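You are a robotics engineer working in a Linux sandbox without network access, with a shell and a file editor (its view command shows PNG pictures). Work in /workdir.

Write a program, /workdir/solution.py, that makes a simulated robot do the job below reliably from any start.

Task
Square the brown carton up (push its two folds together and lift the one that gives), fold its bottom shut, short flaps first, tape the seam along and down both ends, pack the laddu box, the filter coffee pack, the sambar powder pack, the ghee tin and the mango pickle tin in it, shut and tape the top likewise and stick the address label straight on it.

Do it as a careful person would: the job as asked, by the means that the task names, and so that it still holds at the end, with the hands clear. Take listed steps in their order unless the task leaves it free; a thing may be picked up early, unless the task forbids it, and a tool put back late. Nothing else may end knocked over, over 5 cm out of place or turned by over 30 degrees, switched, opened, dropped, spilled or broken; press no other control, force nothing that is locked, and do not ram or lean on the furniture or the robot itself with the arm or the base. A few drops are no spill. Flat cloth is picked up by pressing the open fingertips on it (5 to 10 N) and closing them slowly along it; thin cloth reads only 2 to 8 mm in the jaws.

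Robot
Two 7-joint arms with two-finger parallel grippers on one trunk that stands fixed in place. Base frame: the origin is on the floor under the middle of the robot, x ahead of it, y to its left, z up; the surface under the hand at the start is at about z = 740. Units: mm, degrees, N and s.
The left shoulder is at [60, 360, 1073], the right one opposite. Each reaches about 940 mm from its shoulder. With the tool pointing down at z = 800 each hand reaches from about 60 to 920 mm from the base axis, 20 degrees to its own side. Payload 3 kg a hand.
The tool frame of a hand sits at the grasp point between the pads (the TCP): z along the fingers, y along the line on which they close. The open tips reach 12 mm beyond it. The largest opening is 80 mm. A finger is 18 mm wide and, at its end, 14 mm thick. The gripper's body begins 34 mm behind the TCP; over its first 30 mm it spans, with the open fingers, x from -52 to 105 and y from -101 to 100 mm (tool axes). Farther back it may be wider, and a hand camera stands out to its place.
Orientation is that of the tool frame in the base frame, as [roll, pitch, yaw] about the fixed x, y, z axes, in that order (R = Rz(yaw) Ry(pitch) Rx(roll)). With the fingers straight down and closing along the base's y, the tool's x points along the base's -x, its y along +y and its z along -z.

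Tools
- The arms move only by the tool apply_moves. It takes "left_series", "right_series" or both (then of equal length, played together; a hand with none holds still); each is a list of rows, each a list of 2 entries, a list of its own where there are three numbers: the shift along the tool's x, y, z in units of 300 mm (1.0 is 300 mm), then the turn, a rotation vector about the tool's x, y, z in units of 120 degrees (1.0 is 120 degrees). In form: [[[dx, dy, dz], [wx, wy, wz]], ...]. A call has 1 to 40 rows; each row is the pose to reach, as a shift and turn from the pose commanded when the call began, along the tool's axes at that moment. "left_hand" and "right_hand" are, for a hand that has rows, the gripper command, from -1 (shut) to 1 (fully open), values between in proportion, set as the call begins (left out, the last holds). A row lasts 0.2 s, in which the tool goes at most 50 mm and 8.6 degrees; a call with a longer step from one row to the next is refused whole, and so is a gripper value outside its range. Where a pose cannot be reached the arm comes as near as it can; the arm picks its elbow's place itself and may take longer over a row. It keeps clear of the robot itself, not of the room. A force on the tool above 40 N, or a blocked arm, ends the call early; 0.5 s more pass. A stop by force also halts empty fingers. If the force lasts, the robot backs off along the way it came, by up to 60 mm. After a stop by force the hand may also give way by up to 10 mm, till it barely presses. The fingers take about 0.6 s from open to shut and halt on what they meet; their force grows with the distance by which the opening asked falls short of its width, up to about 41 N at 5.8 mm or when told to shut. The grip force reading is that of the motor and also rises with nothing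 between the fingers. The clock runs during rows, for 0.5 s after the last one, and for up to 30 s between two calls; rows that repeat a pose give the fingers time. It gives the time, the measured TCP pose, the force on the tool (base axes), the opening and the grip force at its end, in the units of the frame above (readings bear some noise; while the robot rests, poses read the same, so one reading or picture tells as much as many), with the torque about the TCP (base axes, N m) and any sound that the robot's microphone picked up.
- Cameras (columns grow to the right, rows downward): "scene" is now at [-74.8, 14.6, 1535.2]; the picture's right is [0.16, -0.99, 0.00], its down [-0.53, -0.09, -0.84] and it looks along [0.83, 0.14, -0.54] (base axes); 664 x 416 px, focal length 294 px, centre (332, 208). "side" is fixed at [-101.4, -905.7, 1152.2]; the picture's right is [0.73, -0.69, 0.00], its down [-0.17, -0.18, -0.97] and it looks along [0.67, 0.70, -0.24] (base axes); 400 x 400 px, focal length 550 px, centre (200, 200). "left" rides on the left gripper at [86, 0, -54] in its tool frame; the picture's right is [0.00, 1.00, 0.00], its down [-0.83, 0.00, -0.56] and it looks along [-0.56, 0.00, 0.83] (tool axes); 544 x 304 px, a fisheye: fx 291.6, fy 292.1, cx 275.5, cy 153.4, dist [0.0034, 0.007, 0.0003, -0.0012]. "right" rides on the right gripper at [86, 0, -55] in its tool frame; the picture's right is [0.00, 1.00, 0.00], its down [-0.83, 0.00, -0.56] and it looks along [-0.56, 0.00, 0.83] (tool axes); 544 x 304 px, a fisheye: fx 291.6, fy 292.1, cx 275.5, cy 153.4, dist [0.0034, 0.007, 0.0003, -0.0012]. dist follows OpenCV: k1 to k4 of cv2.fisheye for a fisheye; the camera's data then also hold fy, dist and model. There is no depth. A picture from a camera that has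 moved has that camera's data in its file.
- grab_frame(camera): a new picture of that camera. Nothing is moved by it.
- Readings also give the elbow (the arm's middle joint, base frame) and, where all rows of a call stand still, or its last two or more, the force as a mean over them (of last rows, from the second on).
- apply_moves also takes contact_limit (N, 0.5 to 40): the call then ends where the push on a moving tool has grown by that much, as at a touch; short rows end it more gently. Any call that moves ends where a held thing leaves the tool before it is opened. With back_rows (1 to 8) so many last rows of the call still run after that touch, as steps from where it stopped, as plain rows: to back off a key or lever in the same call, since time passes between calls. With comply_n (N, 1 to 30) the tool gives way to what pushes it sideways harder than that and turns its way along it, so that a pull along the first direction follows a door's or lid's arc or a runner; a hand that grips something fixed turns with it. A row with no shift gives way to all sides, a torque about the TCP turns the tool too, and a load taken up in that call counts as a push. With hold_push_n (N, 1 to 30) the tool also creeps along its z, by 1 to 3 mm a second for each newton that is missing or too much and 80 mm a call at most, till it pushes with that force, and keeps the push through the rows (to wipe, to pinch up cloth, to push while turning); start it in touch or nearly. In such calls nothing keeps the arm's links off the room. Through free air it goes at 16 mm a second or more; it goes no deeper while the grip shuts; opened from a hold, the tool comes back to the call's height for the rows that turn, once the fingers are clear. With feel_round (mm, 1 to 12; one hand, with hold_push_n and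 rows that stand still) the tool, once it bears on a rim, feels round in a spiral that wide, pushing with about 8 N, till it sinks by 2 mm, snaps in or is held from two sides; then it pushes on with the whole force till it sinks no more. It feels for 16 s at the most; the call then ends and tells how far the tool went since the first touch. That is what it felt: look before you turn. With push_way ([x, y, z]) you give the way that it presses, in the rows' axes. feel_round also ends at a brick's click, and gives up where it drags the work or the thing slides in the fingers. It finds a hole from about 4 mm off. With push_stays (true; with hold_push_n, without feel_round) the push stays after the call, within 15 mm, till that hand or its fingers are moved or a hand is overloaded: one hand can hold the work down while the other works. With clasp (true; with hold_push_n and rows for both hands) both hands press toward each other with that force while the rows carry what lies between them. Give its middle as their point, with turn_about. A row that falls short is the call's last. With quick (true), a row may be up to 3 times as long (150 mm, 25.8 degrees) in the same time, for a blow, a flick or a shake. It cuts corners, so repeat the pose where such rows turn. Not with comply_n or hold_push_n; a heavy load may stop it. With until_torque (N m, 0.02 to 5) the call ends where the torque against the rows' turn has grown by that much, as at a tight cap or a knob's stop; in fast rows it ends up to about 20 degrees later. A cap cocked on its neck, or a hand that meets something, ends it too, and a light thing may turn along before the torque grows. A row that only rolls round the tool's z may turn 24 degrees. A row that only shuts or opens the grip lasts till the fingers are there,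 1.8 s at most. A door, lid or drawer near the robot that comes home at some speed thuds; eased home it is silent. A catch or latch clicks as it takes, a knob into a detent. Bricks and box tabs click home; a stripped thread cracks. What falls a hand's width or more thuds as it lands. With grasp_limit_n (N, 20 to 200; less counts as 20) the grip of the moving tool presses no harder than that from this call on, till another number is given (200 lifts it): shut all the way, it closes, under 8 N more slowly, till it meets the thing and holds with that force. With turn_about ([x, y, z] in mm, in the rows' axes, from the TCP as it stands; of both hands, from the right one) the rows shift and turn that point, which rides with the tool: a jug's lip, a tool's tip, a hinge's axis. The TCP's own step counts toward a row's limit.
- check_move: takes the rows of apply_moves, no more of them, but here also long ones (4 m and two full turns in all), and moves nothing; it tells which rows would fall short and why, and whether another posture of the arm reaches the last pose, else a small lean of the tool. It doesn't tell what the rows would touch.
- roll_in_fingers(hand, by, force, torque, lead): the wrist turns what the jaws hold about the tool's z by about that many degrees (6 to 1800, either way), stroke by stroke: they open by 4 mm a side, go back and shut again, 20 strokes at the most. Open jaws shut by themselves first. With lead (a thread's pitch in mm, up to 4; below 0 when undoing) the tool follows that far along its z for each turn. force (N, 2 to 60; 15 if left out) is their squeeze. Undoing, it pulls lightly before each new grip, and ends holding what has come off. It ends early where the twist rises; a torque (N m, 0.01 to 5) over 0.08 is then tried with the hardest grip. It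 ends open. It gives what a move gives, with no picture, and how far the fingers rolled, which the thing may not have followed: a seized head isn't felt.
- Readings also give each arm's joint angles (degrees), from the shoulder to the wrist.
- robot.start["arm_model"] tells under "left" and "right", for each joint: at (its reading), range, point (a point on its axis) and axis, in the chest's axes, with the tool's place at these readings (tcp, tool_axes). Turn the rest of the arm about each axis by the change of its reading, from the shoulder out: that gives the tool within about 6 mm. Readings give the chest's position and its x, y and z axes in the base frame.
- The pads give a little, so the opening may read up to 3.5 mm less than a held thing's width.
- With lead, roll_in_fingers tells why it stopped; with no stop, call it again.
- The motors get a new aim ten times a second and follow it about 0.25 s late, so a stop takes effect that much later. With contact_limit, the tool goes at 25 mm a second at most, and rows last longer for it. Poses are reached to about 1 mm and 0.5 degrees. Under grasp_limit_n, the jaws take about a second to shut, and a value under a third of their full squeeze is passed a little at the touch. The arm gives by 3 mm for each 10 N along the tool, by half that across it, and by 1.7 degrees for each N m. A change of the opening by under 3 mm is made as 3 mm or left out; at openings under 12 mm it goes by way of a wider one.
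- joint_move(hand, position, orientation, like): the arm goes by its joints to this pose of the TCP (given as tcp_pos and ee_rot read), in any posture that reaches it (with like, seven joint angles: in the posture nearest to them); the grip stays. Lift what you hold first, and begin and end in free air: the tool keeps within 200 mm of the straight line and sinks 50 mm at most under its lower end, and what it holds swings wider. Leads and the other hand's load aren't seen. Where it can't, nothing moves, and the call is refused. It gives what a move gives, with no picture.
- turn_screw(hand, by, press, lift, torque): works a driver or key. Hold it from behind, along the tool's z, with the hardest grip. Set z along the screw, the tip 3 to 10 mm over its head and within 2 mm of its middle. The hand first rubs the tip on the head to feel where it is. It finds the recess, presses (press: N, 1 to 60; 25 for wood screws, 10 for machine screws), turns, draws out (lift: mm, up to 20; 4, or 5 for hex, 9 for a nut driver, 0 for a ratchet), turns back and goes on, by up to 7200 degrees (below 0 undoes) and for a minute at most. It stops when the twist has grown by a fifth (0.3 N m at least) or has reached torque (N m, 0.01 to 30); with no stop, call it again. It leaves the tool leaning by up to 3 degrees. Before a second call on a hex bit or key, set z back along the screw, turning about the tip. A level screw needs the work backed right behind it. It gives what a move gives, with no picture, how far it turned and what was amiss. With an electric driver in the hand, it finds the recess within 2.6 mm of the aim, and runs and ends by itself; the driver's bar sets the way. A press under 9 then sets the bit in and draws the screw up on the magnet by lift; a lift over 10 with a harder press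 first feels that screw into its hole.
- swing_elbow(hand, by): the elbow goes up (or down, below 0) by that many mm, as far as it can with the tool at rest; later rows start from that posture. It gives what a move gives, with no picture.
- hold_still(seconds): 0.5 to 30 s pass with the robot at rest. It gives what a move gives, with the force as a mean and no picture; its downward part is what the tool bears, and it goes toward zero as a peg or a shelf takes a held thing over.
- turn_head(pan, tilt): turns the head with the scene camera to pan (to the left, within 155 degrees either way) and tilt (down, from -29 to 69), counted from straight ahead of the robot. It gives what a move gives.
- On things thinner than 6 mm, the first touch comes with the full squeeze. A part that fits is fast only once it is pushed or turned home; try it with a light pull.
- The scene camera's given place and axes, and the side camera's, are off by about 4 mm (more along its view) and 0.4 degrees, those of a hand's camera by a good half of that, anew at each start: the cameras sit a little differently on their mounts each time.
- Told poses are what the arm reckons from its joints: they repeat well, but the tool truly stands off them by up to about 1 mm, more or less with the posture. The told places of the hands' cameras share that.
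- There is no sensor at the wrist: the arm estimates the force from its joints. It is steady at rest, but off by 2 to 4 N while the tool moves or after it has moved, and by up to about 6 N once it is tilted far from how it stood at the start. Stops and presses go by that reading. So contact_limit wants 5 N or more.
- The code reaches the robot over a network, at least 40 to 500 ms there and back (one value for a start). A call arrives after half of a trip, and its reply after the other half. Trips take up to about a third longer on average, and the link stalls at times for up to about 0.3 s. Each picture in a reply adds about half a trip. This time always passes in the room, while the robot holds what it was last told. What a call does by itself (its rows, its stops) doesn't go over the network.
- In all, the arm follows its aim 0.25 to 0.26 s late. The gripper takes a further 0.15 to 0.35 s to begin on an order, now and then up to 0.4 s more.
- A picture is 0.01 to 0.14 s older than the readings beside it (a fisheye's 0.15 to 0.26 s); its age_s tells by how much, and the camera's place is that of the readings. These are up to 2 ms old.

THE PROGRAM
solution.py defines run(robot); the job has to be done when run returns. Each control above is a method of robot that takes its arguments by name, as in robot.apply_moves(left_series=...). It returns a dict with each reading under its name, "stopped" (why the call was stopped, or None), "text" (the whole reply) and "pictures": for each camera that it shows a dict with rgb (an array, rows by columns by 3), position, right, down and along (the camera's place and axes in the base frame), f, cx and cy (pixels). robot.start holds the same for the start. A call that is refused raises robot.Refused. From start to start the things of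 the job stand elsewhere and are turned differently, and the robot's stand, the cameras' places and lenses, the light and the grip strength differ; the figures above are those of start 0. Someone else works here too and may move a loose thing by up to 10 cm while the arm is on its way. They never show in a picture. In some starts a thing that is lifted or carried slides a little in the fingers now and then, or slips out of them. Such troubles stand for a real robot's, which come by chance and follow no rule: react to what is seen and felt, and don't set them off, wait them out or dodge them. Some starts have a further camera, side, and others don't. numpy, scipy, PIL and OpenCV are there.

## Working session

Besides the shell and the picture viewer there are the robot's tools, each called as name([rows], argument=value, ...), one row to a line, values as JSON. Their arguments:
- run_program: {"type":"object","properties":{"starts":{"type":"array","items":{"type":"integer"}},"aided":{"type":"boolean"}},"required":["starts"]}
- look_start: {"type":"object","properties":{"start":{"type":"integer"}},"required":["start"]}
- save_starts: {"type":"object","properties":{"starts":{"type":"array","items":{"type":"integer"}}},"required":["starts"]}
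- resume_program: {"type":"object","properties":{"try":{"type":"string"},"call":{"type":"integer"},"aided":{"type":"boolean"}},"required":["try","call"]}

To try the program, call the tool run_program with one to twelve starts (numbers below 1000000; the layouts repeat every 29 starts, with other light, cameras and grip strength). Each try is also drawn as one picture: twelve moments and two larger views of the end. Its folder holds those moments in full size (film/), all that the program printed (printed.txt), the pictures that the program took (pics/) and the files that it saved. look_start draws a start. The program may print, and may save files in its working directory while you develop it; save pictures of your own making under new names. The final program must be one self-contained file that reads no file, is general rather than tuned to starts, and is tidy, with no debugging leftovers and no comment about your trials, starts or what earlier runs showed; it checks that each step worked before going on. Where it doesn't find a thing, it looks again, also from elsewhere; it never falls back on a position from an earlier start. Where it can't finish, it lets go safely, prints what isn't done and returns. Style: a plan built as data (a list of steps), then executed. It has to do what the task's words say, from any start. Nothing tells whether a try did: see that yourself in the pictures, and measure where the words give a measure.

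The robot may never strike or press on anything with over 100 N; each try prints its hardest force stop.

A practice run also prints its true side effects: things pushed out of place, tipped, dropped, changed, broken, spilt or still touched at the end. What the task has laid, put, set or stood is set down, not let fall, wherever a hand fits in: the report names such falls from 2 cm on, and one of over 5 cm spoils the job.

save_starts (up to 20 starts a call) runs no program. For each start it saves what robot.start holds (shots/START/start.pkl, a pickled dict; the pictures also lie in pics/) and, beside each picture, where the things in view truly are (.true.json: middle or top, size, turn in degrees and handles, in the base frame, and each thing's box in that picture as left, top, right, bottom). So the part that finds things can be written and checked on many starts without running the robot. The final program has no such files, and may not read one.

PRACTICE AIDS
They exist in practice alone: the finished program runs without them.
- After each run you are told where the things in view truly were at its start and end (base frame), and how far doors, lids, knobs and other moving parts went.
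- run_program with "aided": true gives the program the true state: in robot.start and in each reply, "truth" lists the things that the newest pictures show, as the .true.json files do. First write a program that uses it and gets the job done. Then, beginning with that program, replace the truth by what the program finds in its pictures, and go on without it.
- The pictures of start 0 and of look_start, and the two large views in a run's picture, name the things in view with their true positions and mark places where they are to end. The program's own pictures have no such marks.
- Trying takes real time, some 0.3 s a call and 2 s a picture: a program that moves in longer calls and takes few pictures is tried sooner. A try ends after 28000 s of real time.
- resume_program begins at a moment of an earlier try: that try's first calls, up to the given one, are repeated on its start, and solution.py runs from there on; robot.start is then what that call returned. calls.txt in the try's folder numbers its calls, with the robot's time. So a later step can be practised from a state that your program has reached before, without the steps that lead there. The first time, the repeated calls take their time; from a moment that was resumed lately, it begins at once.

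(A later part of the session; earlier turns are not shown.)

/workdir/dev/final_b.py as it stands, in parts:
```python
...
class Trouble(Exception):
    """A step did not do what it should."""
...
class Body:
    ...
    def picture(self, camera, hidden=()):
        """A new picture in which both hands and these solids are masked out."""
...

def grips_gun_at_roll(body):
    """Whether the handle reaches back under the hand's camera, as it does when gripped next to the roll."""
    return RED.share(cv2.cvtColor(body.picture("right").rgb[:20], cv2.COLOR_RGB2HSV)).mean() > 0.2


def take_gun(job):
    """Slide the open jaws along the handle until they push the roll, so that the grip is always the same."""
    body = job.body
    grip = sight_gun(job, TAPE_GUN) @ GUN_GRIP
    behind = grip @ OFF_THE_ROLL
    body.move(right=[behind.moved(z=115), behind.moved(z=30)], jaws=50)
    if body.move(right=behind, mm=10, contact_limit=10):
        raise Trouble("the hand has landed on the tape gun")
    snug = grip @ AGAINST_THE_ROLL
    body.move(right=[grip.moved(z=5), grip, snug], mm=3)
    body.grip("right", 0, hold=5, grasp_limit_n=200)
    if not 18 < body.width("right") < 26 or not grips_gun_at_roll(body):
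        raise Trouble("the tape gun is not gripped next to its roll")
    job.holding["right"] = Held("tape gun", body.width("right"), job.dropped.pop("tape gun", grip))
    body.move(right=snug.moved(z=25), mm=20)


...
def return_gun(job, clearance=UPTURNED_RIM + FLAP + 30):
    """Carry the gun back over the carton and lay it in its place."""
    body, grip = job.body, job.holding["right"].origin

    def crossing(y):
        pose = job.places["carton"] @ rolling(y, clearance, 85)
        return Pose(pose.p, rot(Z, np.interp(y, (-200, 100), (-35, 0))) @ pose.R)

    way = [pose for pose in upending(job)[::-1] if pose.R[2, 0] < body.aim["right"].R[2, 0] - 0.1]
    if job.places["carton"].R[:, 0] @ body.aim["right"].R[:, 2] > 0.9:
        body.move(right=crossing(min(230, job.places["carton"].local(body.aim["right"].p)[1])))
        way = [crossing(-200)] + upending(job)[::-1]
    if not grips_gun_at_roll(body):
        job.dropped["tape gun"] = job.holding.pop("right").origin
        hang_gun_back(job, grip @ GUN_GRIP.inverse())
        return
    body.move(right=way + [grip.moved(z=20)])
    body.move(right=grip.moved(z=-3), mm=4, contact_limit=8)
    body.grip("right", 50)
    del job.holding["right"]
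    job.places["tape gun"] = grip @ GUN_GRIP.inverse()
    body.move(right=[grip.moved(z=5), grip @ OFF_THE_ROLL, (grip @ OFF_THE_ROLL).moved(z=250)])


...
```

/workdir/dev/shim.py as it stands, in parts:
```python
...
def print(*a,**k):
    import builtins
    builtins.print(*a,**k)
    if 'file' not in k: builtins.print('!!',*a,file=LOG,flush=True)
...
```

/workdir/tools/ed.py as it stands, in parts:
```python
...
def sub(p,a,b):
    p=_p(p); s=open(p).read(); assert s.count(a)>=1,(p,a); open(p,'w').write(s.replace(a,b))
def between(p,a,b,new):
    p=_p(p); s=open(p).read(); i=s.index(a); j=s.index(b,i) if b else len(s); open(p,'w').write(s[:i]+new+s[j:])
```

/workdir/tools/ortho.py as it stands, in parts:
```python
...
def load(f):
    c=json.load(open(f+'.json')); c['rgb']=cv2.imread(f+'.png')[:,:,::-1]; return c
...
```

```bash
cd /workdir && cat src/g_flaps.py && cat src/f_carton.py
```

```text
# --------------------------------------------------------------------- flaps
# These poses are given in the frame of the carton's rim. Side 1 is left, or far.


def on_short_flap(side, folded, out, turn, finger, gap=0):
    """A fingertip on the outer face of a short flap, out mm from its crease."""
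    along, normal = vec(0, -side * sin(folded), cos(folded)), vec(0, side * cos(folded), sin(folded))
    return touching(turn, finger, vec(0, side * 110, -4) + out * along + (4 + gap) * normal, normal)


def folding_short(folded, out, gap=0, beside=0):
    """Both hands on the short flaps, the left one nearer and the right one farther by beside."""
    return [on_short_flap(side, folded, out, rot(X, -side * 30) @ DOWN, -side * 47, gap).moved(x=-side * beside)
            for side in (1, -1)]


def pinching_long(side, folded, back=0):
    """The right hand at the end of a long flap, with the flap between its jaws; it stays level at a spread flap."""
    out = np.interp(folded, (-55, -10, 20), (40, 58, 64))
    return Pose(vec(side * 75, -104 - back, -1) + rot(Y, -side * folded) @ vec(side * 2, 0, out),
                rot(Y, -side * max(folded, -10)) @ axes(Y, Z))


def holding_down(x, y, height, tilt=60):
    """The left hand's fingertips across the top, height above the shut flaps."""
    return touching(rot(X, tilt) @ axes(-Y, -Z), 0, vec(x, y, 4 + height), Z)


ON_BOTH_SHORT_FLAPS = Pose(vec(-42, 0, 11), DOWN)


def fold_upright_short_flaps(body, rim):
    """Overbend both short flaps, so that the left hand can press both; tells where the light carton has slid to."""
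    start = folding_short(0, 44, 15)
    body.move_both(rim, [raised(start, 110), start], jaws=80, mm=25)
    body.move_both(rim, [folding_short(folded, 44 - folded / 15) for folded in range(0, 91, 15)], mm=8)
    body.move_both(rim, [folding_short(folded, 38) for folded in (105, 120, 135, 145)], mm=4)
    body.move_both(rim, [folding_short(folded, 38) for folded in (125, 105, 90, 70, 50)], mm=10)
    left, right = raised(folding_short(40, 45), 70)
    body.move_both(rim, [(left, right), (left.moved(z=20), right.moved(0, -120, 20))])
    body.move(left=[rim @ ON_BOTH_SHORT_FLAPS.moved(z=110), rim @ ON_BOTH_SHORT_FLAPS.moved(z=50)], mm=25)
    body.move(left=rim @ ON_BOTH_SHORT_FLAPS, mm=5)
    body.move(right=viewing(rim.at(-HALF_LENGTH * Y), 240, rim.yaw - 90, -16))
    found = fit([body.picture("right")], UPTURNED_HALF_SHUT, rim.level(TABLE))
    note('half', rim.local(found.frame.p), found.frame.yaw - rim.yaw, found.match, found.seen)
    if found.match < UPTURNED_HALF_SHUT.least_match:
        raise Trouble("the short flaps are not folded")
    return rim @ spot(0, rim.local(found.frame.p)[1], 0, 0)


def fold_spread_short_flaps(body, rim):
    """Fold both short flaps; the right hand keeps its flap down until the left hand presses both."""
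    start = folding_short(-65, 88, 8)
    body.move_both(rim, [raised(start, 110), start], jaws=80, mm=25)
    arc = ((-60, 72, 12), (-45, 62, 8), (-20, 58, 3), (0, 58), (15, 58), (30, 58), (45, 58),
           (60, 56, 0, 14), (75, 54, 0, 28), (90, 52, 0, 42))
    body.move_both(rim, [folding_short(*step) for step in arc], mm=8)
    body.move_both(rim, [folding_short(100, 50, 0, 42), folding_short(108, 48, 0, 42)], mm=4)
    keeping = folding_short(96, 45, 0, 42)[1]
    rising = [folding_short(folded, 52, 0, 42)[0] for folded in (90, 70, 50, 35)]
    rising.append(on_short_flap(1, 30, 60, DOWN, 47, 10).moved(x=-42))
    body.move(left=[rim @ pose for pose in rising], right=rim @ keeping, mm=10)
    pressing = [on_short_flap(1, folded, 60, DOWN, 47).moved(x=-42) for folded in (35, 50, 65, 80)]
    body.move(left=[rim @ pose for pose in pressing + [ON_BOTH_SHORT_FLAPS]], mm=8)
    body.move(right=[rim @ keeping.moved(0, -20, 25), rim @ keeping.moved(0, -90, 90)])
    return rim


def fold_long_flap(body, rim, side, rest):
    """Pinch a long flap's end, reaching farther if the jaws miss it, and fold it; tells where the rim then is."""
    upright = -min(rest, 10)
    body.move(right=rim @ pinching_long(side, -rest, 50), jaws=70)
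    body.move(right=[rim @ pinching_long(side, folded) for folded in np.linspace(-rest, upright, 3)], mm=10)
    for _ in range(3):
        body.grip("right", 0)
        if body.width("right") > 1.5:
            body.move(right=[rim @ pinching_long(side, folded) for folded in np.linspace(upright, 72, 14)], deg=7)
            return rim
        body.grip("right", 70)
        rim = rim @ spot(0, 14, 0, 0)
        body.move(right=rim @ pinching_long(side, upright), mm=10)
    raise Trouble("the flap is not in the jaws")


def release_long_flap(body, rim, side):
    body.grip("right", 10)
    body.move(right=rim @ pinching_long(side, 71, 30), mm=10)


def fold_shut(job, shape, shut, fold_short_flaps):
    """Fold the short flaps, then the long ones; the left hand stays on them."""
    body = job.body
    found = sight_carton(job, shape)
    near, far = found.joints[:2] or (0, 0)
    rim = fold_short_flaps(body, found.frame.moved(z=shut.height))
    rim = fold_long_flap(body, rim, 1, far)
    body.move(left=[rim @ ON_BOTH_SHORT_FLAPS.moved(z=70), rim @ holding_down(40, 130, 80),
                    rim @ holding_down(77, 92, 50, 30)], mm=20)
    body.move(left=rim @ holding_down(77, 92, 10, 30), mm=6)
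    release_long_flap(body, rim, 1)
    body.move(left=rim @ holding_down(77, 92, -3, 30), right=rim @ pinching_long(1, 20, 35))
    rim = fold_long_flap(body, rim, -1, near)
    body.move(left=[rim @ holding_down(77, 92, 60, 30), rim @ holding_down(10, 50, 65)], mm=15)
    body.move(left=rim @ holding_down(10, 50, 13), mm=4)
    release_long_flap(body, rim, -1)
    body.move(left=[rim @ holding_down(5, 50, 0), rim @ holding_down(0, 48, -13)], mm=3)
    body.move(right=[rim @ Pose(vec(0, -170, 100), rot(X, -10) @ axes(Y, Z)),
                     rim @ Pose(vec(0, -270, 150), rot(X, -50) @ rot(Y, 120) @ axes(Y, -Z)), HOME["right"]])
    if sight_carton(job, shut, ["right"]).match < 0.85:
        raise Trouble("the flaps do not lie flat")


def hold_flaps_again(job, shape, height, place):
    """Put the carton back if it has been knocked from its place, and press its long flaps down once more."""
    body = job.body
    distance, angle = sight_carton(job, shape).frame.gap(place)
    if distance > 30 or angle > 7:
        straighten(job, place, 0.65 * height)
        sight_carton(job, shape)
    rim = job.places["carton"].moved(z=height)
    body.move(left=[rim @ holding_down(0, 90, 170), rim @ holding_down(0, 50, 75)], right=HOME["right"], jaws=80)
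    body.move(left=[rim @ holding_down(0, 50, 5), rim @ holding_down(0, 48, -13)], mm=4)


def spreading_short(spread, out, gap=0):
    pair = []
    for side in (1, -1):
        along, normal = vec(0, side * sin(spread), cos(spread)), vec(0, -side * cos(spread), sin(spread))
        point = vec(0, side * HALF_LENGTH, -4) + out * along + (2 + gap) * normal
        pair.append(touching(rot(X, -side * 15) @ DOWN, -side * 47, point, normal))
    return pair


def spreading_long(spread, out, gap=0):
    pair = []
    for side in (-1, 1):
        along, normal = vec(side * sin(spread), 0, cos(spread)), vec(-side * cos(spread), 0, sin(spread))
        turn = rot(X, side * 20) @ rot(Y, side * 10) @ axes(-Z, side * X)
        point = vec(side * HALF_WIDTH, 0, 0) + out * along + (2 + gap + 7 * abs(turn[:, 1] @ normal)) * normal
        pair.append(touching(turn, 0, point, normal))
    return pair


def spread_flaps(job):
    """Bend the four top flaps outward, two opposite ones at a time, so that a hand fits in."""
    body = job.body
    rim = sight_carton(job, UPRIGHT_OPEN).frame.moved(z=UPRIGHT_RIM)

    def bend(pushing, start, opening):
        body.move_both(rim, [raised(start, 80)], jaws=opening, hold=2)
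        body.move_both(rim, [start], mm=10)
        body.move_both(rim, [pushing(0, 66)] + [pushing(spread, 58) for spread in range(15, 106, 15)], mm=10)
        body.move_both(rim, [pushing(spread, 58) for spread in (80, 55, 40)] + [raised(pushing(40, 58), 130)], mm=15)

    bend(spreading_short, spreading_short(0, 60, 15), 80)
    start = spreading_long(0, 68, 10)
    body.move(left=rim @ Pose(vec(-60, 150, 170), start[0].R), jaws=0,
              right=[rim @ Pose(vec(60, -200, 170), rot(Z, 90) @ DOWN), rim @ Pose(vec(70, -120, 170), start[1].R)])
    bend(spreading_long, start, 0)
    body.move(left=HOME["left"], right=Pose(vec(720, -330, 1080), rot(Z, 90) @ DOWN), jaws=80)
    body.go_home()
    if min(sight_carton(job, UPRIGHT_SPREAD).joints) < 25:
        raise Trouble("the flaps have sprung back")


def lift_short_flap(body, rim, side, spread):
    """Bend up a short flap that has been pushed so low that only shut fingers fit under it."""
    def under(folded, out, gap=0):
        return rim @ on_short_flap(side, folded, out, rot(X, -side * 52) @ DOWN, 0, gap)

    hand, start = HANDS[side < 0], under(-spread, 100, 8)
    body.move(**{hand: [start.moved(z=190), start.moved(z=40)]}, jaws=0)
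    arc = [under(folded, 62) for folded in np.linspace(-spread, -5, 8)]
    body.move(**{hand: [start, under(-spread, 66, 8)] + arc + [under(-30, 62), under(-60, 100)]}, mm=8)
    body.move(**{hand: [under(-60, 100).moved(z=130), HOME[hand]]})


def draw_carton(job, place):
    """Hook two fingertips behind the left wall and draw the open carton to a place on its left."""
    body = job.body
    body.go_home()
    found = sight_carton(job, UPRIGHT_SPREAD)
    rim, goal = found.frame.moved(z=UPRIGHT_RIM), place.moved(z=UPRIGHT_RIM)
    turn = rot(X, 10) @ rot(Z, 90) @ DOWN
    hooked = touching(turn, 0, vec(0, 110, -12), -Y)
    free = hooked.moved(y=-14)
    body.move(left=HOME["left"].moved(y=120), right=(rim @ free).level(1050), jaws={"right": 70})
    body.move(right=rim @ free.moved(z=40))
    body.move(right=[rim @ free, rim @ hooked, goal @ hooked], mm=8, deg=2)
    body.move(right=[goal @ free, goal @ free.moved(z=130)], mm=20)
    job.places["carton"] = place
    body.move(right=HOME["right"], jaws=80)
    return found.joints


def ready_top(job):
    """Bring the packed carton to where the arms cross freely over it, with no short flap hanging low."""
    for side, spread in zip((-1, 1), draw_carton(job, TOP_SPOT)[2:]):
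        if spread > 66:
            lift_short_flap(job.body, TOP_SPOT.moved(z=UPRIGHT_RIM), side, min(spread, 100))
    if sight_carton(job, UPRIGHT_SPREAD).frame.gap(TOP_SPOT)[0] > 60:
        raise Trouble("the carton has not come along")

# ------------------------------------------------ squaring and turning over


def slide_flat_carton(job):
    """Press on the flat carton and slide it to where both hands reach its folds well."""
    body = job.body

    def press(frame, *heights, **options):
        body.move(**{hand: [frame @ pose.moved(z=z) for z in heights] for hand, pose in pressing.items()}, **options)

    for _ in range(4):
        frame = sight_carton(job, FLAT).frame
        distance, angle = frame.gap(FLAT_SPOT)
        if distance < 10 and angle < 3:
            return
        pressing = {"left": Pose(vec(-35, 155, 19), axes(-Z, Y)), "right": Pose(vec(-35, -120, 19), axes(-Z, -Y))}
        if reach_of("left", frame @ pressing["left"])[0] > 785:
            pressing = {"right": pressing["right"].moved(y=120)}
            body.move(left=ASIDE)
        press(frame, 130, 14, jaws=50)
        press(frame, 0, mm=2.5)
        press(FLAT_SPOT, 0, mm=8, deg=2)
        press(FLAT_SPOT, 150)
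        job.places["carton"] = FLAT_SPOT
    raise Trouble("the flat carton does not slide into place")


def at_folds(opening, squeeze, swing=None):
    """Fingertips at the flat carton's two folds as its lower crease opens and its long wall swings up."""
    diagonal = np.hypot(220 + 150 * cos(opening), 150 * sin(opening))
    if swing is None:
        level = np.degrees(np.arcsin(150 * sin(opening) / diagonal))
        swing = level + (opening - level) * max(0, 1 - opening / 40)
    other = opening - swing
    drift = np.clip((opening - 20) / 70, 0, 1)
    crease = vec(-21 * drift, -35 - 110 * drift, 14)
    tips = (crease + vec(0, 220 * cos(swing) - squeeze, 220 * sin(swing)),
            crease + vec(0, squeeze - 150 * cos(other), 150 * sin(other)))
    tilts = np.clip(other - 36, 0, 50), np.clip(swing - 30, 0, 50) * (opening > 50)
    turns = [rot(X, -side * tilt) @ axes(-Z, side * Y) for side, tilt in zip((1, -1), tilts)]
    return [Pose(tip + 9 * turn[:, 0], turn) for tip, turn in zip(tips, turns)]


def raised(pair, height):
    return [pose.moved(z=height) for pose in pair]


def square_up(job):
    """Push the folds together, lift the left one, and bend the creases past square so that they stay."""
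    body = job.body
    slide_flat_carton(job)
    frame = job.places["carton"]
    apart = at_folds(0, -12)
    body.move_both(frame, [raised(apart, 130), raised(apart, 25)], jaws=50)
    body.move_both(frame, [apart, at_folds(0, 14)], mm=5)
    body.move_both(frame, [at_folds(*step) for step in ((4, 14), (8, 12), (12, 9), (16, 6), (22, 3))], mm=4)
    body.move_both(frame, [at_folds(opening, -1) for opening in range(30, 91, 10)], mm=10)

    def bend(*steps, **options):
        body.move_both(frame, [at_folds(opening, -2, swing) for opening, swing in steps], deg=4, **options)

    bend((100, 39), (110, 43), (120, 45), mm=8)
    bend((128, 46), (136, 47), (136, 46), mm=2, contact_limit=15)
    bend((133, 40), (127, 30), (118, 22), (112, 17), mm=8)
    left, right = at_folds(112, -2, 17)
    body.move(left=frame @ left.moved(y=30), mm=3)
    body.move_both(frame, [(left.moved(0, 60, 30), right.moved(0, -40, 20))], mm=10)
    body.move_both(frame, [(left.moved(0, 60, 130), right.moved(0, -40, 160))])
    job.places["carton"] = frame @ spot(-21, -35, 0, 0)
    skew, = sight_carton(job, TUBE).joints
    if abs(skew) > 65:
        raise Trouble("the carton has not stayed square")


def at_end_wall(side, tilt, roll, squeeze):
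    """Fingertips at an end wall, the hand tilt degrees below level and rolled about its own axis."""
    reach = HALF_LENGTH + 2 + 12 * cos(tilt) + 9 * sin(tilt) - squeeze
    return Pose(side * reach * Y, rot(X, side * tilt) @ rot(Y, roll) @ axes(-side * Y, -Z))


def shove(job, distance, height=65):
    """Push the carton along its seam, to the left or, below 0, to the right."""
    body, frame, side = job.body, job.places["carton"], -1 if distance > 0 else 1
    pushing = at_end_wall(side, 45, 0, 0).moved(z=height)
    hand, other = HANDS[::side]
    body.move(**{hand: [frame @ pushing.moved(0, 45 * side, 150), frame @ pushing.moved(y=25 * side)],
                 other: HOME[other].moved(y=-120 * side)}, jaws=60)
    body.move(**{hand: frame @ pushing.moved(y=distance)}, mm=8)
    body.move(**{hand: [frame @ pushing.moved(y=distance + 25 * side),
                        frame @ pushing.moved(0, distance + 45 * side, 200)]})
    job.places["carton"] = frame @ spot(0, distance, 0, 0)


def straighten(job, place, height):
    """Clasp the carton at its end walls, as level as the hands' cameras allow, and bring it to a place."""
    body, frame = job.body, job.places["carton"]

    def clasping(squeeze, lift=0, tilt=np.interp(height, (65, 105), (45, 7))):
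        return [at_end_wall(side, tilt, 0, squeeze).moved(z=height + lift) for side in (1, -1)]

    body.move_both(frame, [clasping(-50, 190, 50), clasping(-25, 70), clasping(-14)], jaws=40, mm=25)
    body.move_both(frame, [clasping(10)], mm=4)
    body.move_both(frame, [clasping(10, 12)], mm=4)
    body.move_both(place, [clasping(10, 12)], mm=8, deg=2)
    body.move_both(place, [clasping(10), clasping(-15)], mm=3)
    body.move_both(place, [clasping(-25, 70), clasping(-50, 220, 50)])
    job.places["carton"] = place
    body.go_home()


def turn_over(job, hold, landing, angle, tilt, opening, left_ahead=0):
    """Clasp the carton at the frame hold, roll it by the angle, and set it down with that frame at landing.

    With the left hand rolled 90 degrees ahead, its fingers lie one above the other and keep a tube square.
    """
    body, squeeze = job.body, 10

    def carry(*steps, **options):
        body.move(*[[frame @ at_end_wall(side, slope, roll + left_ahead * (side > 0), push)
                     for frame, slope, roll, push in steps] for side in (1, -1)], **options)

    carry((hold.moved(z=190), 50, 0, -50), (hold.moved(z=70), tilt, 0, -25), (hold, tilt, 0, -14), jaws=opening, mm=25)
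    carry((hold, tilt, 0, squeeze), mm=4)
    aloft = landing.level(TABLE + 208)
    carry((hold.moved(z=25), tilt, 0, squeeze), (aloft, tilt, 0, squeeze), mm=10, deg=3)
    carry(*[(aloft, tilt, roll, squeeze) for roll in range(45, angle + 1, 45)], mm=15)
    carry((landing.moved(z=10), tilt, angle, squeeze), mm=12)
    carry((landing.moved(z=-1), tilt, angle, squeeze), mm=2)
    carry((landing, tilt, angle, -15), mm=5)
    carry((landing.moved(z=50), 15, angle, -45), (landing.level(1100), 50, angle - 90, -90))
    body.go_home()


def stand_bottom_up(job):
    found = sight_carton(job, TUBE)
    aside = WORK_SPOT.p[1] - 22 - found.frame.p[1] - found.joints[0] / 2
    if abs(aside) > 22:
        shove(job, aside)
        found = sight_carton(job, TUBE)
    skew, = found.joints
    height = np.sqrt(150 ** 2 - skew ** 2) - 23
    hold = found.frame @ spot(-21, 0.8 * skew, 0, height)
    landing = BOTTOM_SPOT @ spot(height - 79, 0, 0, 125.5 + 21)
    turn_over(job, hold, landing, 90, 2, {"left": 26, "right": 42}, left_ahead=90)
    expect_carton(job, BOTTOM_SPOT, UPTURNED_OPEN, "the carton does not stand bottom up")


def turn_upright(job):
    hold = sight_carton(job, UPTURNED_SHUT).frame @ spot(0, 0, 0, UPTURNED_RIM + 2 - 75)
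    turn_over(job, hold, WORK_SPOT @ spot(0, 0, 0, 75), 180, 7, 40)
    expect_carton(job, WORK_SPOT, UPRIGHT_OPEN, "the carton does not stand upright")
```

```bash
cd /workdir && cat src/e_looking.py src/c_things.py; ls; ls tries 2>/dev/null | tail -15; cat res.sh mk.sh mkfinal.sh; cat dev/exp1421.py
```

```text
# ------------------------------------------------------------------- looking

FLAT_SPOT = spot(672, -160, -10)
BOTTOM_SPOT = spot(658, -182, -4)
WORK_SPOT = spot(660, -190, -14)
TOP_SPOT = spot(668, -135, -2)
LOOKOUTS = [{hand: pose.moved(*shift) for hand, pose in HOME.items()}
            for shift in ((0, 0, 0), (-70, -130, 30), (-60, -260, 0), (70, 110, 0))]


class Held(NamedTuple):
    """A thing in a hand, its width in the jaws, and the hand's pose that puts it back."""
    name: str
    width: float
    origin: Pose


class Job:
    """The robot and what is known of the work."""

    def __init__(self, robot):
        self.body = Body(robot)
        self.places = {}  # where each thing was last seen
        self.shapes = {}  # and how it looked
        self.holding = {}  # what each hand holds
        self.dropped = {}  # what has slipped out, and where it had been taken from
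        self.missed = set()  # the things that the jaws did not get round
        self.taped = set()  # the heights of the taped seams

    def pictures(self, cameras, sought):
        """New pictures in which to look for things. The gun's hub looks like a tin, so it is masked out."""
        gun = self.places.get("tape gun")
        hidden = [] if gun is None or "tape gun" in sought else [gun.at(solid) for _, solid in gun_parts()]
        return [self.body.picture(camera, hidden) for camera in cameras]


def search_table(job, sought):
    """Find things from above, going on to further lookouts; sought lists by name the shapes that each may show."""
    body, missing = job.body, set(sought)
    body.go_home()
    for lookout in LOOKOUTS:
        body.move(**lookout, jaws=80)
        pictures = job.pictures(HANDS + ("scene",) * (lookout is LOOKOUTS[-1]), sought)
        for name in sorted(missing):
            sightings = [(found, shape) for picture in pictures for shape in sought[name]
                         if (found := recognise([picture], shape))]
            if sightings:
                found, shape = max(sightings, key=lambda pair: pair[0].match * pair[0].seen)
                job.places[name], job.shapes[name] = found.frame, shape
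                missing.remove(name)
        if not missing:
            return
    raise Trouble("cannot find the " + " or the ".join(missing))


def sight(job, name, shape, views):
    """Look at a thing from views(its frame), a pose for each hand by name, following it if it has moved."""
    body = job.body
    for _ in range(4):
        expected = job.places[name]
        poses = {hand: drawn_in(hand, pose) for hand, pose in views(expected).items()}
        body.move(**poses)
        for hand in poses:
            body.take_stock(hand)
        found = recognise(job.pictures(poses, [name]), shape, expected)
        if found is None:
            break
        job.places[name], job.shapes[name] = found.frame, shape
        if np.linalg.norm(found.frame.p - expected.p) < 30:
            return found
    raise Lost(name, shape)


def sight_carton(job, shape, hands=HANDS):
    def views(frame):
        top = frame.at(vec(0, 0, shape.height))
        distance = {FLAT: 380, TUBE: 330}.get(shape, 290)
        bank = 20 * (len(hands) - 1)
        return {hand: viewing(top + 60 * side * Y, distance, 0, 24, -bank * side)
                for hand, side in zip(HANDS, (1, -1)) if hand in hands}

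    return sight(job, "carton", shape, views)


def expect_carton(job, place, shape, complaint):
    """See that a step has left the carton in this shape at about this place."""
    job.places["carton"] = place
    try:
        sight_carton(job, shape)
    except Lost:
        raise Trouble(complaint) from None


def survey(job):
    search_table(job, {"tape gun": [TAPE_GUN]})
    search_table(job, {"carton": [FLAT], "address label": [LABEL], **{good.name: [good.shape] for good in GOODS}})

# -------------------------------------------------------------------- things
# A carton's frame has x across it, away from the robot, and y along its seam.

HALF_WIDTH, HALF_LENGTH, FLAP = 77, 112, 75
UPRIGHT_RIM, UPTURNED_RIM = 103.0, 176.5
FEEDER_HEIGHT = 75


class Good(NamedTuple):
    """A thing to pack, its place in the carton, and how the hand leans and slants to get it there."""
    name: str
    size: tuple
    colour: Colour
    place: tuple
    lean: float
    slant: float
    lift: float

    @property
    def round(self):
        return self.size[0] == self.size[1]

    @property
    def shape(self):
        length, width, height = self.size
        solid = (drum(0, 0, width / 2, (0, height)) if self.round
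                 else block((-length / 2, length / 2), (-width / 2, width / 2), (0, height)))
        return Shape(lambda: [(self.colour, solid)], length / 2 + 20, height, 0.6, symmetry=15 if self.round else 180)


GOODS = (
    Good("laddu box", (110, 55, 35), Colour((-32, -7), 0.15, 0.8), (6, -43, 0), 20, 20, 6),
    Good("filter coffee pack", (90, 50, 36), Colour((115, 170), 0.09, 0.8), (6, 38, 0), 20, -16, 8),
    Good("sambar powder pack", (85, 50, 30), Colour((7, 26), 0.2, 0.8), (6, 38, 36), 17, -12, 2),
    Good("ghee tin", (54, 54, 40), Colour((35, 58), 0.2, 1.0), (-24, -43, 35), 5, 8, 2),
    Good("mango pickle tin", (54, 54, 40), Colour((-8, 9), 0.15, 1.0), (34, -43, 35), 25, 10, 4),
)


def flat_parts():
    return [(CARD, block((-125.5, 125.5), (-185, 185), (0, 9)))]


def tube_parts(skew):
    """The squared carton on its side, its top skew mm to the left of its bottom."""
    return [(CARD, np.vstack([block((-125.5, 125.5), (-113, 113), (0,)),
                              block((-125.5, 125.5), (skew - 113, skew + 113), (156,))]))]


def carton_parts(rim, near=None, far=None, right=None, left=None):
    """The standing carton, shut or with its upper flaps leaning outward by these angles."""
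    if near is None:
        return [(CARD, block((-79, 79), (-114, 114), (0, rim + 2)))]
    solids = [block((-79, 79), (-114, 114), (0, rim))] * (rim == UPRIGHT_RIM)
    for side, long, short in ((-1, near, right), (1, far, left)):
        solids += [vec(side * HALF_WIDTH, 0, 0) + block((-2, 2), (-112, 112), (0, rim)),
                   vec(0, side * HALF_LENGTH, 0) + block((-77, 77), (-2, 2), (0, rim - 4)),
                   vec(side * HALF_WIDTH, 0, rim) + block((-2, 2), (-110, 110), (0, FLAP)) @ rot(Y, side * long).T,
                   vec(0, side * HALF_LENGTH, rim - 4) + block((-73, 73), (-2, 2), (0, FLAP)) @ rot(X, -side * short).T]
    return [(CARD, solid) for solid in solids]


def gun_parts():
    """The tape gun on its side: handle, roll and hub, about the place where it is gripped."""
    return [(RED, block((-117.5, 12), (-12, 12), (12, 46))),
            (ROLL, drum(71, 26, 55.5, (5.5, 52.5))),
            (RED, drum(71, 26, 36, (52,)))]


def flipped_gun_parts():
    """The tape gun on its other side: its grey plate hides all but the handle and a segment of the roll."""
    roll = drum(69, -26, 55.5, (50,))
    return [(RED, block((-117.5, -9), (-12, 12), (10, 34))), (ROLL, roll[roll[:, 1] < -39])]


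def gun_on_edge_parts(pitch):
    """The tape gun standing on its roll, its nose pitch degrees below level."""
    turn = rot(Y, np.clip(pitch, -35, 41)) @ rot(X, -90)
    stance = Pose(vec(71, 0, 55.5) - turn @ vec(71, 26, 29), turn)
    parts = gun_parts()[:2] + [(ROLL, np.vstack([drum(178, -33, 13, (5, 53)), drum(71, 26, 13, (5, 53))]))]
    return [(colour, stance.at(solid)) for colour, solid in parts]


def label_shape(height):
    return Shape(lambda: [(PAPER, block((-57, 57), (-38, 38), (height,)))], 70, height, 0.4)


FLAT = Shape(flat_parts, 230, 9, 0.68)
TUBE = Shape(tube_parts, 200, 156, 0.7, joints=(0,))
UPTURNED_OPEN = Shape(lambda: carton_parts(UPTURNED_RIM, 0, 0, 0, 0), 220, UPTURNED_RIM + FLAP, 0.55)
UPTURNED_HALF_SHUT = Shape(lambda: carton_parts(UPTURNED_RIM, 0, 0, -90, -90), 220, UPTURNED_RIM, 0.5)
UPTURNED_SHUT = Shape(lambda: carton_parts(UPTURNED_RIM), 200, UPTURNED_RIM, 0.6)
UPRIGHT_OPEN = Shape(lambda: carton_parts(UPRIGHT_RIM, 0, 0, 0, 0), 200, UPRIGHT_RIM + FLAP, 0.55)
UPRIGHT_SPREAD = Shape(lambda *flaps: carton_parts(UPRIGHT_RIM, *flaps), 220, UPRIGHT_RIM + 40, 0.45, (50,) * 4)
UPRIGHT_SHUT = Shape(lambda: carton_parts(UPRIGHT_RIM), 180, UPRIGHT_RIM, 0.6)
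TAPE_GUN = Shape(gun_parts, 150, 40, 0.76, symmetry=360)
FLIPPED_GUN = Shape(flipped_gun_parts, 150, 40, 0.6, symmetry=360)
GUN_ON_EDGE = Shape(gun_on_edge_parts, 150, 40, 0.7, joints=(-5,), symmetry=360)
LABEL = label_shape(FEEDER_HEIGHT)
STUCK_LABEL = label_shape(UPRIGHT_RIM + 2)
__pycache__
dev
dr.sh
dr2.sh
drops.sh
lg.sh
lq.sh
mid.sh
mk.sh
mkfinal.sh
pics
pl.sh
res.sh
runs
shots
show.sh
solution.py
src
start0
tools
v
#!/bin/bash
# res.sh run 'step words' ['stop words'] : prepare a resume; res.sh - - 'stop words' only sets the stop
cd /workdir; python3 - "$@" <<'P'
import sys,glob,json,re
exec(open('/workdir/tools/off.py').read()); exec(open('/workdir/src/z_plan.py').read()); cfg={}
if sys.argv[1]!='-':
    R=run_dir(sys.argv[1]); n,name=[l.strip().split(' ',1) for l in open(R+'/marks.txt') if sys.argv[2] in l][0]
    name=[s.name for s in PLAN if os.environ['FIRST'] in s.name][0] if 'FIRST' in os.environ else name
    cfg=dict(state=f'{R}/state_{int(n):03d}.pkl',first=name); print(R.split('/')[-1],n,name)
if len(sys.argv)>3: cfg['stop']=[s.name for s in PLAN if sys.argv[3] in s.name][0]
json.dump(cfg,open('/workdir/dev/cfg.json','w'))
P
#!/bin/bash
# mk.sh [experiment] : solution.py = src + shim + runner or experiment
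cd /workdir; cat src/[a-z]_*.py dev/shim.py dev/${1:-runner}.py > solution.py; python3 -m py_compile solution.py
#!/bin/bash
cd /workdir; cat src/[a-z]_*.py | grep -vE "^\s*note\(" > solution.py; python3 -m py_compile solution.py && python3 -m pyflakes solution.py 2>/dev/null
def run(robot):
    job=Job(Proxy(robot)); JOB[0]=job; body=job.body
    home=spot(746,-544,11)
    job.places.update({'carton':spot(640,-165,-10),'address label':spot(912,-229,-17),'tape gun':home}); job.shapes.update({'tape gun':TAPE_GUN})
    job.dropped['tape gun']=home@GUN_GRIP
    let_go(job); ok=carry_out(job,PLAN[5]._replace(tries=3)); g=job.places['tape gun']; log('   RESULT',ok,ii([*home.local(g.p)[:2],g.yaw-home.yaw])); snap()
```

```bash
cd /workdir && ls runs | tail -14; R=runs/139_start2041; ls $R; sed -n 85,135p $R/calls.txt | cut -c1-260; cat $R/printed.txt | head -30
```

```text
137_start216
138_start216
139_start2030
139_start2031
139_start2032
139_start2033
139_start2034
139_start2035
139_start2036
139_start2037
139_start2038
139_start2039
139_start2040
139_start2041
calls.txt
film
film.png
pics
printed.txt
solution.py
85 183.8 s apply_moves
86 184.0 s grab_frame
87 186.5 s apply_moves
88 188.4 s apply_moves
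89 190.9 s apply_moves
90 193.2 s apply_moves
91 193.3 s grab_frame
92 194.5 s apply_moves
93 200.6 s apply_moves
94 206.7 s apply_moves
95 206.8 s grab_frame
96 209.2 s apply_moves
97 211.3 s apply_moves
98 212.7 s apply_moves
99 215.0 s apply_moves
100 217.1 s apply_moves
101 218.8 s apply_moves
102 221.3 s apply_moves
103 223.4 s apply_moves
104 225.1 s apply_moves
105 228.0 s apply_moves
106 230.1 s apply_moves
107 235.2 s apply_moves
108 237.3 s apply_moves
109 243.6 s apply_moves
110 252.3 s apply_moves
111 255.0 s apply_moves
112 261.5 s apply_moves
113 263.3 s apply_moves
114 264.8 s apply_moves
115 265.7 s apply_moves
116 267.6 s apply_moves
117 268.5 s apply_moves
118 271.0 s apply_moves
119 271.1 s grab_frame
120 279.9 s apply_moves
121 282.0 s apply_moves
122 283.3 s apply_moves
123 285.2 s apply_moves
124 287.8 s apply_moves
125 291.4 s joint_move
126 294.3 s joint_move
127 296.2 s apply_moves
128 296.4 s grab_frame
129 296.8 s grab_frame
130 299.9 s apply_moves
131 300.1 s grab_frame
132 300.3 s grab_frame
133 305.6 s apply_moves
134 307.9 s apply_moves
135 309.9 s apply_moves
Trouble in 'tape the bottom': the arm stopped: stopped in row 28 (right hand): the force on the tool passed its limit at 44 N (the readings are from after the stop); the commanded pose is now the measured one
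Trouble in 'tape the bottom': the arm stopped: stopped in row 21 (left hand): the force on the tool passed its limit at 40 N (the readings are from after the stop); the commanded pose is now the measured one
Trouble in 'tape the bottom': the arm stopped: stopped in row 21 (left hand): the force on the tool passed its limit at 40 N (the readings are from after the stop); the commanded pose is now the measured one
Trouble in 'tape the bottom': the arm stopped: stopped in row 21 (left hand): the force on the tool passed its limit at 40 N (the readings are from after the stop); the commanded pose is now the measured one
Trouble in 'tape the bottom': the arm stopped: stopped in row 21 (left hand): the force on the tool passed its limit at 40 N (the readings are from after the stop); the commanded pose is now the measured one
Trouble in 'tape the bottom': the arm stopped: stopped in row 21 (left hand): the force on the tool passed its limit at 40 N (the readings are from after the stop); the commanded pose is now the measured one
Not done: tape the bottom; turn the carton upright; spread the top flaps; pack the laddu box; pack the filter coffee pack; pack the sambar powder pack; pack the ghee tin; pack the mango pickle tin; draw the carton to the left; fold the top shut; tape the top; stick the label on; press the label down
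```

```bash
cd /workdir && cat dev/shim.py dev/runner.py tools/ed.py tools/ends.py; cat dev/exp2.py dev/exp3.py
```

```text
# ---- development shim
import pickle,json,time,os,traceback,sys
np.set_printoptions(precision=1,suppress=True,linewidth=200)
LOG=open('log.txt','w'); TR={}; CNT=[0]
def log(*a): print(*a,file=LOG,flush=True)
def ii(a): return '['+','.join(str(int(round(x))) for x in a)+']'
def angs():
    c=TR.get('brown carton')
    s=f"C{ii(c['centre'])}{c['yaw']+90:.0f}"+(f"t{c['tilt']}" if c['tilt'] not in(0,90) else '')+' ' if c else ''
    return s+' '.join(''.join(w[0] for w in n.split()[2:])+f"={t['now']:.0f}" for n,t in sorted(FRESH.items()) if 'now' in t and abs(t['now'])>2 and abs(t['now']-90)>1.5 and 'back wall' not in n and 'right wall' not in n)
FRESH={}; LAST={}; CFG=json.load(open("/workdir/dev/cfg.json"))
def moves():
    s=''
    for n,t in FRESH.items():
        if 'carton' in n: continue
        p=np.array(t['centre']); o=LAST.get(n)
        if o is None or np.linalg.norm(p-o[0])>3 or t['tilt']!=o[1]:
            if o is not None: s+=f" {n.split()[0][:3]}{ii(p)}{t['yaw']:.0f}"+(f"t{t['tilt']}" if t['tilt'] else '')
            LAST[n]=(p,t['tilt'])
    return s
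class Proxy:
    def __init__(s,r): s._r=r; s.start=r.start; s.Refused=r.Refused
    def __getattr__(s,name):
        def call(**kw):
            try: r=getattr(s._r,name)(**kw)
            except s.Refused as e: log('REFUSED',name,e); raise
            CNT[0]+=1
            if 'truth' in r and name=='grab_frame' : FRESH.clear(); FRESH.update({t['name']:t for t in r['truth']}); TR.update(FRESH)
            elif 'truth' in r: FRESH.clear(); FRESH.update({t['name']:t for t in r['truth']}); TR.update(FRESH)
            if name=='joint_move': h=kw['hand']; log(f"#{CNT[0]} J{h[0]}",ii(r[h+'_joint angles']),r['stopped'] or '')
            if name=='grab_frame' and 'truth' in r: json.dump(r['truth'],open(f'truth_{CNT[0]:03d}.json','w'))
            if name=='grab_frame':
                p=r['pictures'][kw['camera']]; nm=f"p{CNT[0]:03d}_{kw['camera']}"; cv2.imwrite(nm+'.png',p['rgb'][:,:,::-1])
                d={k:np.asarray(v).tolist() for k,v in p.items() if k!='rgb'}; b=JOB[0].body; d['grey']=np.asarray(b.grey.get(kw['camera'],[])).tolist(); d['w']=b.reply.get(kw['camera']+'_grip_width',80); json.dump(d,open(nm+'.json','w'))
            return r
        return call
Body.force=lambda s,hand: vec(*s.reply[hand+"_force"])
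_play=Body.play
def play(s,rows,options):
    t=time.time(); n=CNT[0]
    try: return _play(s,rows,options)
    finally:
        if CNT[0]>n:
            r=s.reply; line=f"#{CNT[0]}"
            for h in HANDS:
                F=s.force(h)
                if h not in rows[0]:
                    if np.linalg.norm(F)>8: line+=f" ({h[0]}F{ii(F)})"
                    continue
                P=s.pose(h); e,ea=P.gap(rows[-1][h])
                line+=f" {h[0].upper()}{ii(P.p)}"+(f" e{ii(P.p-rows[-1][h].p)}/{ea:.0f}" if e>3 or ea>1.5 else '')+(f" F{ii(F)}" if np.linalg.norm(F)>4 else '')+(f" w{s.width(h):.1f}"+(f" g{r[h+'_gripper_force']:.0f}" if options.get(h+'_hand')==-1 else '') if h+'_hand' in options or h in JOB[0].holding else '')+(f" q{ii(r[h+'_joint angles'])}" if ea>4 or e>12 or CFG.get("q") else '')
            extra=[l for l in r['text'].split('\n') if not l.startswith(('clock','left_','right_','chest','head ','head:','pictures','truth','left joints','right joints','stops so','stopped in'))]
            log(line,'|',angs()+moves(),(r['stopped'] or '')[:90],*[e[:160].replace('rip, ','r') for e in extra])
Body.play=play
_fit=fit
def fit(pictures,shape,guess,*a,**k):
    s=_fit(pictures,shape,guess,*a,**k); FITS.append(s); return s
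FITS=[]; JOB=[None]
def note(*a): log('  ',*a)
def print(*a,**k):
    import builtins
    builtins.print(*a,**k)
    if 'file' not in k: builtins.print('!!',*a,file=LOG,flush=True)
def snap(cams=('scene','side')):
    for c in cams:
        try: JOB[0].body.robot.grab_frame(camera=c)
        except Exception as e: pass
def dump(o):
    if isinstance(o,Shape): return ('Shape',([k for k,v in globals().items() if v is o]+[None])[0])
    if isinstance(o,Pose): return ('Pose',o.p,o.R)
    if isinstance(o,Held): return ('Held',)+tuple(dump(x) for x in o)
    if isinstance(o,dict): return {k:dump(v) for k,v in o.items()}
    return o
def undump(o):
    if isinstance(o,tuple) and o and isinstance(o[0],str) and o[0]=='Shape': return globals().get(o[1])
    if isinstance(o,tuple) and o and isinstance(o[0],str) and o[0] in('Pose','Held'): return globals()[o[0]](*[undump(x) for x in o[1:]])
    if isinstance(o,dict): return {k:undump(v) for k,v in o.items()}
    return o
def mark(job,name):
    log(f'=== {name} @{CNT[0]} t={job.body.reply["clock"]:.0f} real={time.time()-T0:.0f}')
    st=dict(n=CNT[0],TR=TR,job=dump({k:v for k,v in vars(job).items() if k!='body'}),body=dump({k:v for k,v in vars(job.body).items() if k not in('robot','reply')}))
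    pickle.dump(st,open(f'state_{CNT[0]:03d}.pkl','wb')); open('marks.txt','a').write(f'{CNT[0]} {name}\n')
T0=time.time()
def begin(robot):
    job=Job(Proxy(robot)); JOB[0]=job; cfg=json.load(open('/workdir/dev/cfg.json')); first=None
    if robot.start['clock']>0:
        st=pickle.load(open(cfg['state'],'rb')); CNT[0]=st['n']; TR.update(st['TR']); vars(job).update(undump(st['job'])); vars(job.body).update(undump(st['body'])); first=cfg['first']; job.shapes.setdefault('carton',UPRIGHT_SPREAD if 'pack' in first else FLAT)
    return job,cfg,first
_recognise=recognise
def carton_truth(shape):
    c=FRESH.get('brown carton')
    if c is None: return None
    F=spot(*c['centre'][:2],wrap(c['yaw']+90,180))
    if shape is FLAT: return F@spot(0,-75,0,0)
    if shape is TUBE: return F
    return F@spot(77 if shape in(UPTURNED_OPEN,UPTURNED_SHUT) else -77,0,0,0)
def recognise(pictures,shape,guess=None):
    FITS.clear(); f=_recognise(pictures,shape,guess)
    name=[k for k,v in globals().items() if v is shape] or [g.name for g in GOODS if g.colour==shape.parts()[0][0]] or ['address label']; name=name[0]
    if guess is None: return f
    if f is None: note('see',name,'NONE',[(ii(x.frame.p[:2]),round(float(x.match),2),round(x.seen,2)) for x in FITS[-2:]]); return f
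    t=FRESH.get({'LABEL':'address label'}.get(name,name)); F=spot(*t['centre'][:2],t['yaw']+90*('label' in t['name'])) if t else (carton_truth(shape) if name.isupper() and name not in('TAPE_GUN','LABEL') else None)
    d=np.linalg.norm(f.frame.p-guess.p)
    note('see',name,ii(f.frame.p[:2]),f'{f.frame.yaw:.1f}',ii(f.joints) if f.joints else '',f'm{f.match:.2f} s{f.seen:.2f}',f"err{F.local(f.frame.p)[:2]} {wrap(f.frame.yaw-F.yaw,180):.1f}" if F else '',f'MOVED {d:.0f}' if d>25 else '')
    return f
def run(robot):
    job,cfg,first=begin(robot); names=[s.name for s in PLAN]
    global let_go
    _let_go=let_go
    def let_go(job): snap(); _let_go(job)
    for step in PLAN[names.index(first) if first else 0:]:
        mark(job,step.name)
        if step.name==cfg.get('stop'): snap(); return
        try:
            if not carry_out(job,step._replace(tries=min(step.tries,cfg.get('tries',9)))): log('FAIL',step.name); snap(); return
        except Exception as e:
            log('FAIL',traceback.format_exc(limit=-4)); snap(); return
        if step.name==names[0]: note({k[:5]:ii([*v.p[:2],v.yaw]) for k,v in job.places.items()})
    mark(job,'end'); snap()
import glob
def _p(p): return '/workdir/'+p if '/' in p else glob.glob(f'/workdir/src/{p}*')[0]
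def sub(p,a,b):
    p=_p(p); s=open(p).read(); assert s.count(a)>=1,(p,a); open(p,'w').write(s.replace(a,b))
def between(p,a,b,new):
    p=_p(p); s=open(p).read(); i=s.index(a); j=s.index(b,i) if b else len(s); open(p,'w').write(s[:i]+new+s[j:])
import sys,glob,cv2,numpy as np,os
# the last picture that each try took of the label, and the ends of the top tape
rows=[]
for R in sorted(glob.glob(f'/workdir/runs/{int(sys.argv[1]):03d}_start*')):
    im=cv2.imread(R+'/film.png'); a=im[620:980,640:1280]; b=im[690:900,190:560]
    a=cv2.resize(a,(373,210),interpolation=cv2.INTER_AREA); t=np.hstack([b,a])
    cv2.putText(t,R.split('start')[-1],(4,16),0,.6,(0,255,255),2); rows.append(t)
rows+= [np.zeros_like(rows[0])]*(len(rows)%2)
cv2.imwrite('/workdir/v/a.png',np.vstack([np.hstack(rows[i:i+2]) for i in range(0,len(rows),2)]))
def run(robot):
    job=Job(Proxy(robot)); JOB[0]=job; body=job.body
    job.places.update({'carton':spot(602,-149,-29),'address label':spot(912,-229,-17)})
    let_go(job); hold_flaps_again(job,UPTURNED_SHUT,UPTURNED_RIM,BOTTOM_SPOT); snap()
_mb=Body.move_both
def mb(s,*a,**k):
    r=_mb(s,*a,**k); snap(('side',)); return r
Body.move_both=mb
def run(robot):
    global roll_on_wall
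    job,cfg,first=begin(robot); body=job.body
    _row=roll_on_wall; fails=[UPTURNED_RIM,UPRIGHT_RIM]
    def roll_on_wall(body,rim,side,*a):
        if side>0 and fails and abs(rim.p[2]-TABLE-fails[0])<3:
            fails.pop(0); raise Trouble('TEST left wall')
        return _row(body,rim,side,*a)
    for step in PLAN[[s.name for s in PLAN].index(first) if first else 0:]:
        mark(job,step.name)
        if step.name=='tape the top':
            let_go(job); f=job.places['carton']; s=1 if job.places['address label'].p[1]<-280 else -1
            job.places['carton']=f@spot(95*s,0,0,0); shove(job,55); body.go_home(); job.places['carton']=f; log('   KNOCKED')
        try:
            if not carry_out(job,step): log('FAIL',step.name); snap(); return
        except Exception as e:
            log('FAIL',traceback.format_exc(limit=-4)); snap(); return
    mark(job,'end'); snap()
```

```bash
cd /workdir && python3 - <<'P'
exec(open('tools/ed.py').read())
between('h_tape','def grips_gun_at_roll','def take_gun','''def handle_in_view(body):
    """The share of the hand camera's view that the handle spans: two thirds, less if it has turned or slid."""
    red, green, blue = body.picture("right").rgb[:20].mean(0).T
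    return np.mean(red > 1.3 * np.maximum(green, blue))


''')
sub('h_tape','or not grips_gun_at_roll(body):\n        raise Trouble("the tape gun is not gripped','or handle_in_view(body) < 0.5:\n        raise Trouble("the tape gun is not gripped')
sub('h_tape','    if not grips_gun_at_roll(body):\n        job.dropped','    if handle_in_view(body) < 0.12:\n        job.dropped')
sub('h_tape','    if not grips_gun_at_roll(body):\n        raise Trouble("the tape gun has slid in the fingers")','    if handle_in_view(body) < 0.5:\n        raise Trouble("the tape gun has shifted in the fingers")')
P
grep -n "grips_gun\|handle_in_view" src/*.py; grep -n "RED\b" src/*.py | head; python3 - <<'P'
import json
d=json.load(open('/workdir/dev/gunpics.json')); print(type(d),len(d)); print(d[:3] if isinstance(d,list) else list(d.items())[:3])
P
ls runs/139_start2041/pics | sed -n 1,60p | tr '\n' ' '
```

```text
src/h_tape.py:41:def handle_in_view(body):
src/h_tape.py:58:    if not 18 < body.width("right") < 26 or handle_in_view(body) < 0.5:
src/h_tape.py:114:    if handle_in_view(body) < 0.12:
src/h_tape.py:259:    if handle_in_view(body) < 0.5:
src/b_vision.py:24:RED = Colour((-9, 9), 0.15)
src/c_things.py:66:    return [(RED, block((-117.5, 12), (-12, 12), (12, 46))),
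src/c_things.py:68:            (RED, drum(71, 26, 36, (52,)))]
src/c_things.py:74:    return [(RED, block((-117.5, -9), (-12, 12), (10, 34))), (ROLL, roll[roll[:, 1] < -39])]
<class 'list'> 288
[['A', '/workdir/runs/123_start116/pics/130_right.png'], ['B', '/workdir/runs/123_start116/pics/135_right.png'], ['C', '/workdir/runs/123_start116/pics/156_right.png']]
000_left.json 000_left.png 000_right.json 000_right.png 000_scene.json 000_scene.png 000_side.json 000_side.png 004_left.json 004_left.png 005_right.json 005_right.png 011_left.json 011_left.png 012_right.json 012_right.png 015_left.json 015_left.png 016_right.json 016_right.png 024_left.json 024_left.png 025_right.json 025_right.png 042_left.json 042_left.png 043_right.json 043_right.png 046_left.json 046_left.png 047_right.json 047_right.png 064_left.json 064_left.png 065_right.json 065_right.png 067_left.json 067_left.png 068_right.json 068_right.png 081_right.json 081_right.png 108_right.json 108_right.png 110_right.json 110_right.png 112_right.json 112_right.png 118_right.json 118_right.png 123_right.json 123_right.png 152_right.json 152_right.png 163_left.json 163_left.png 164_right.json 164_right.png 166_left.json 166_left.png 
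```

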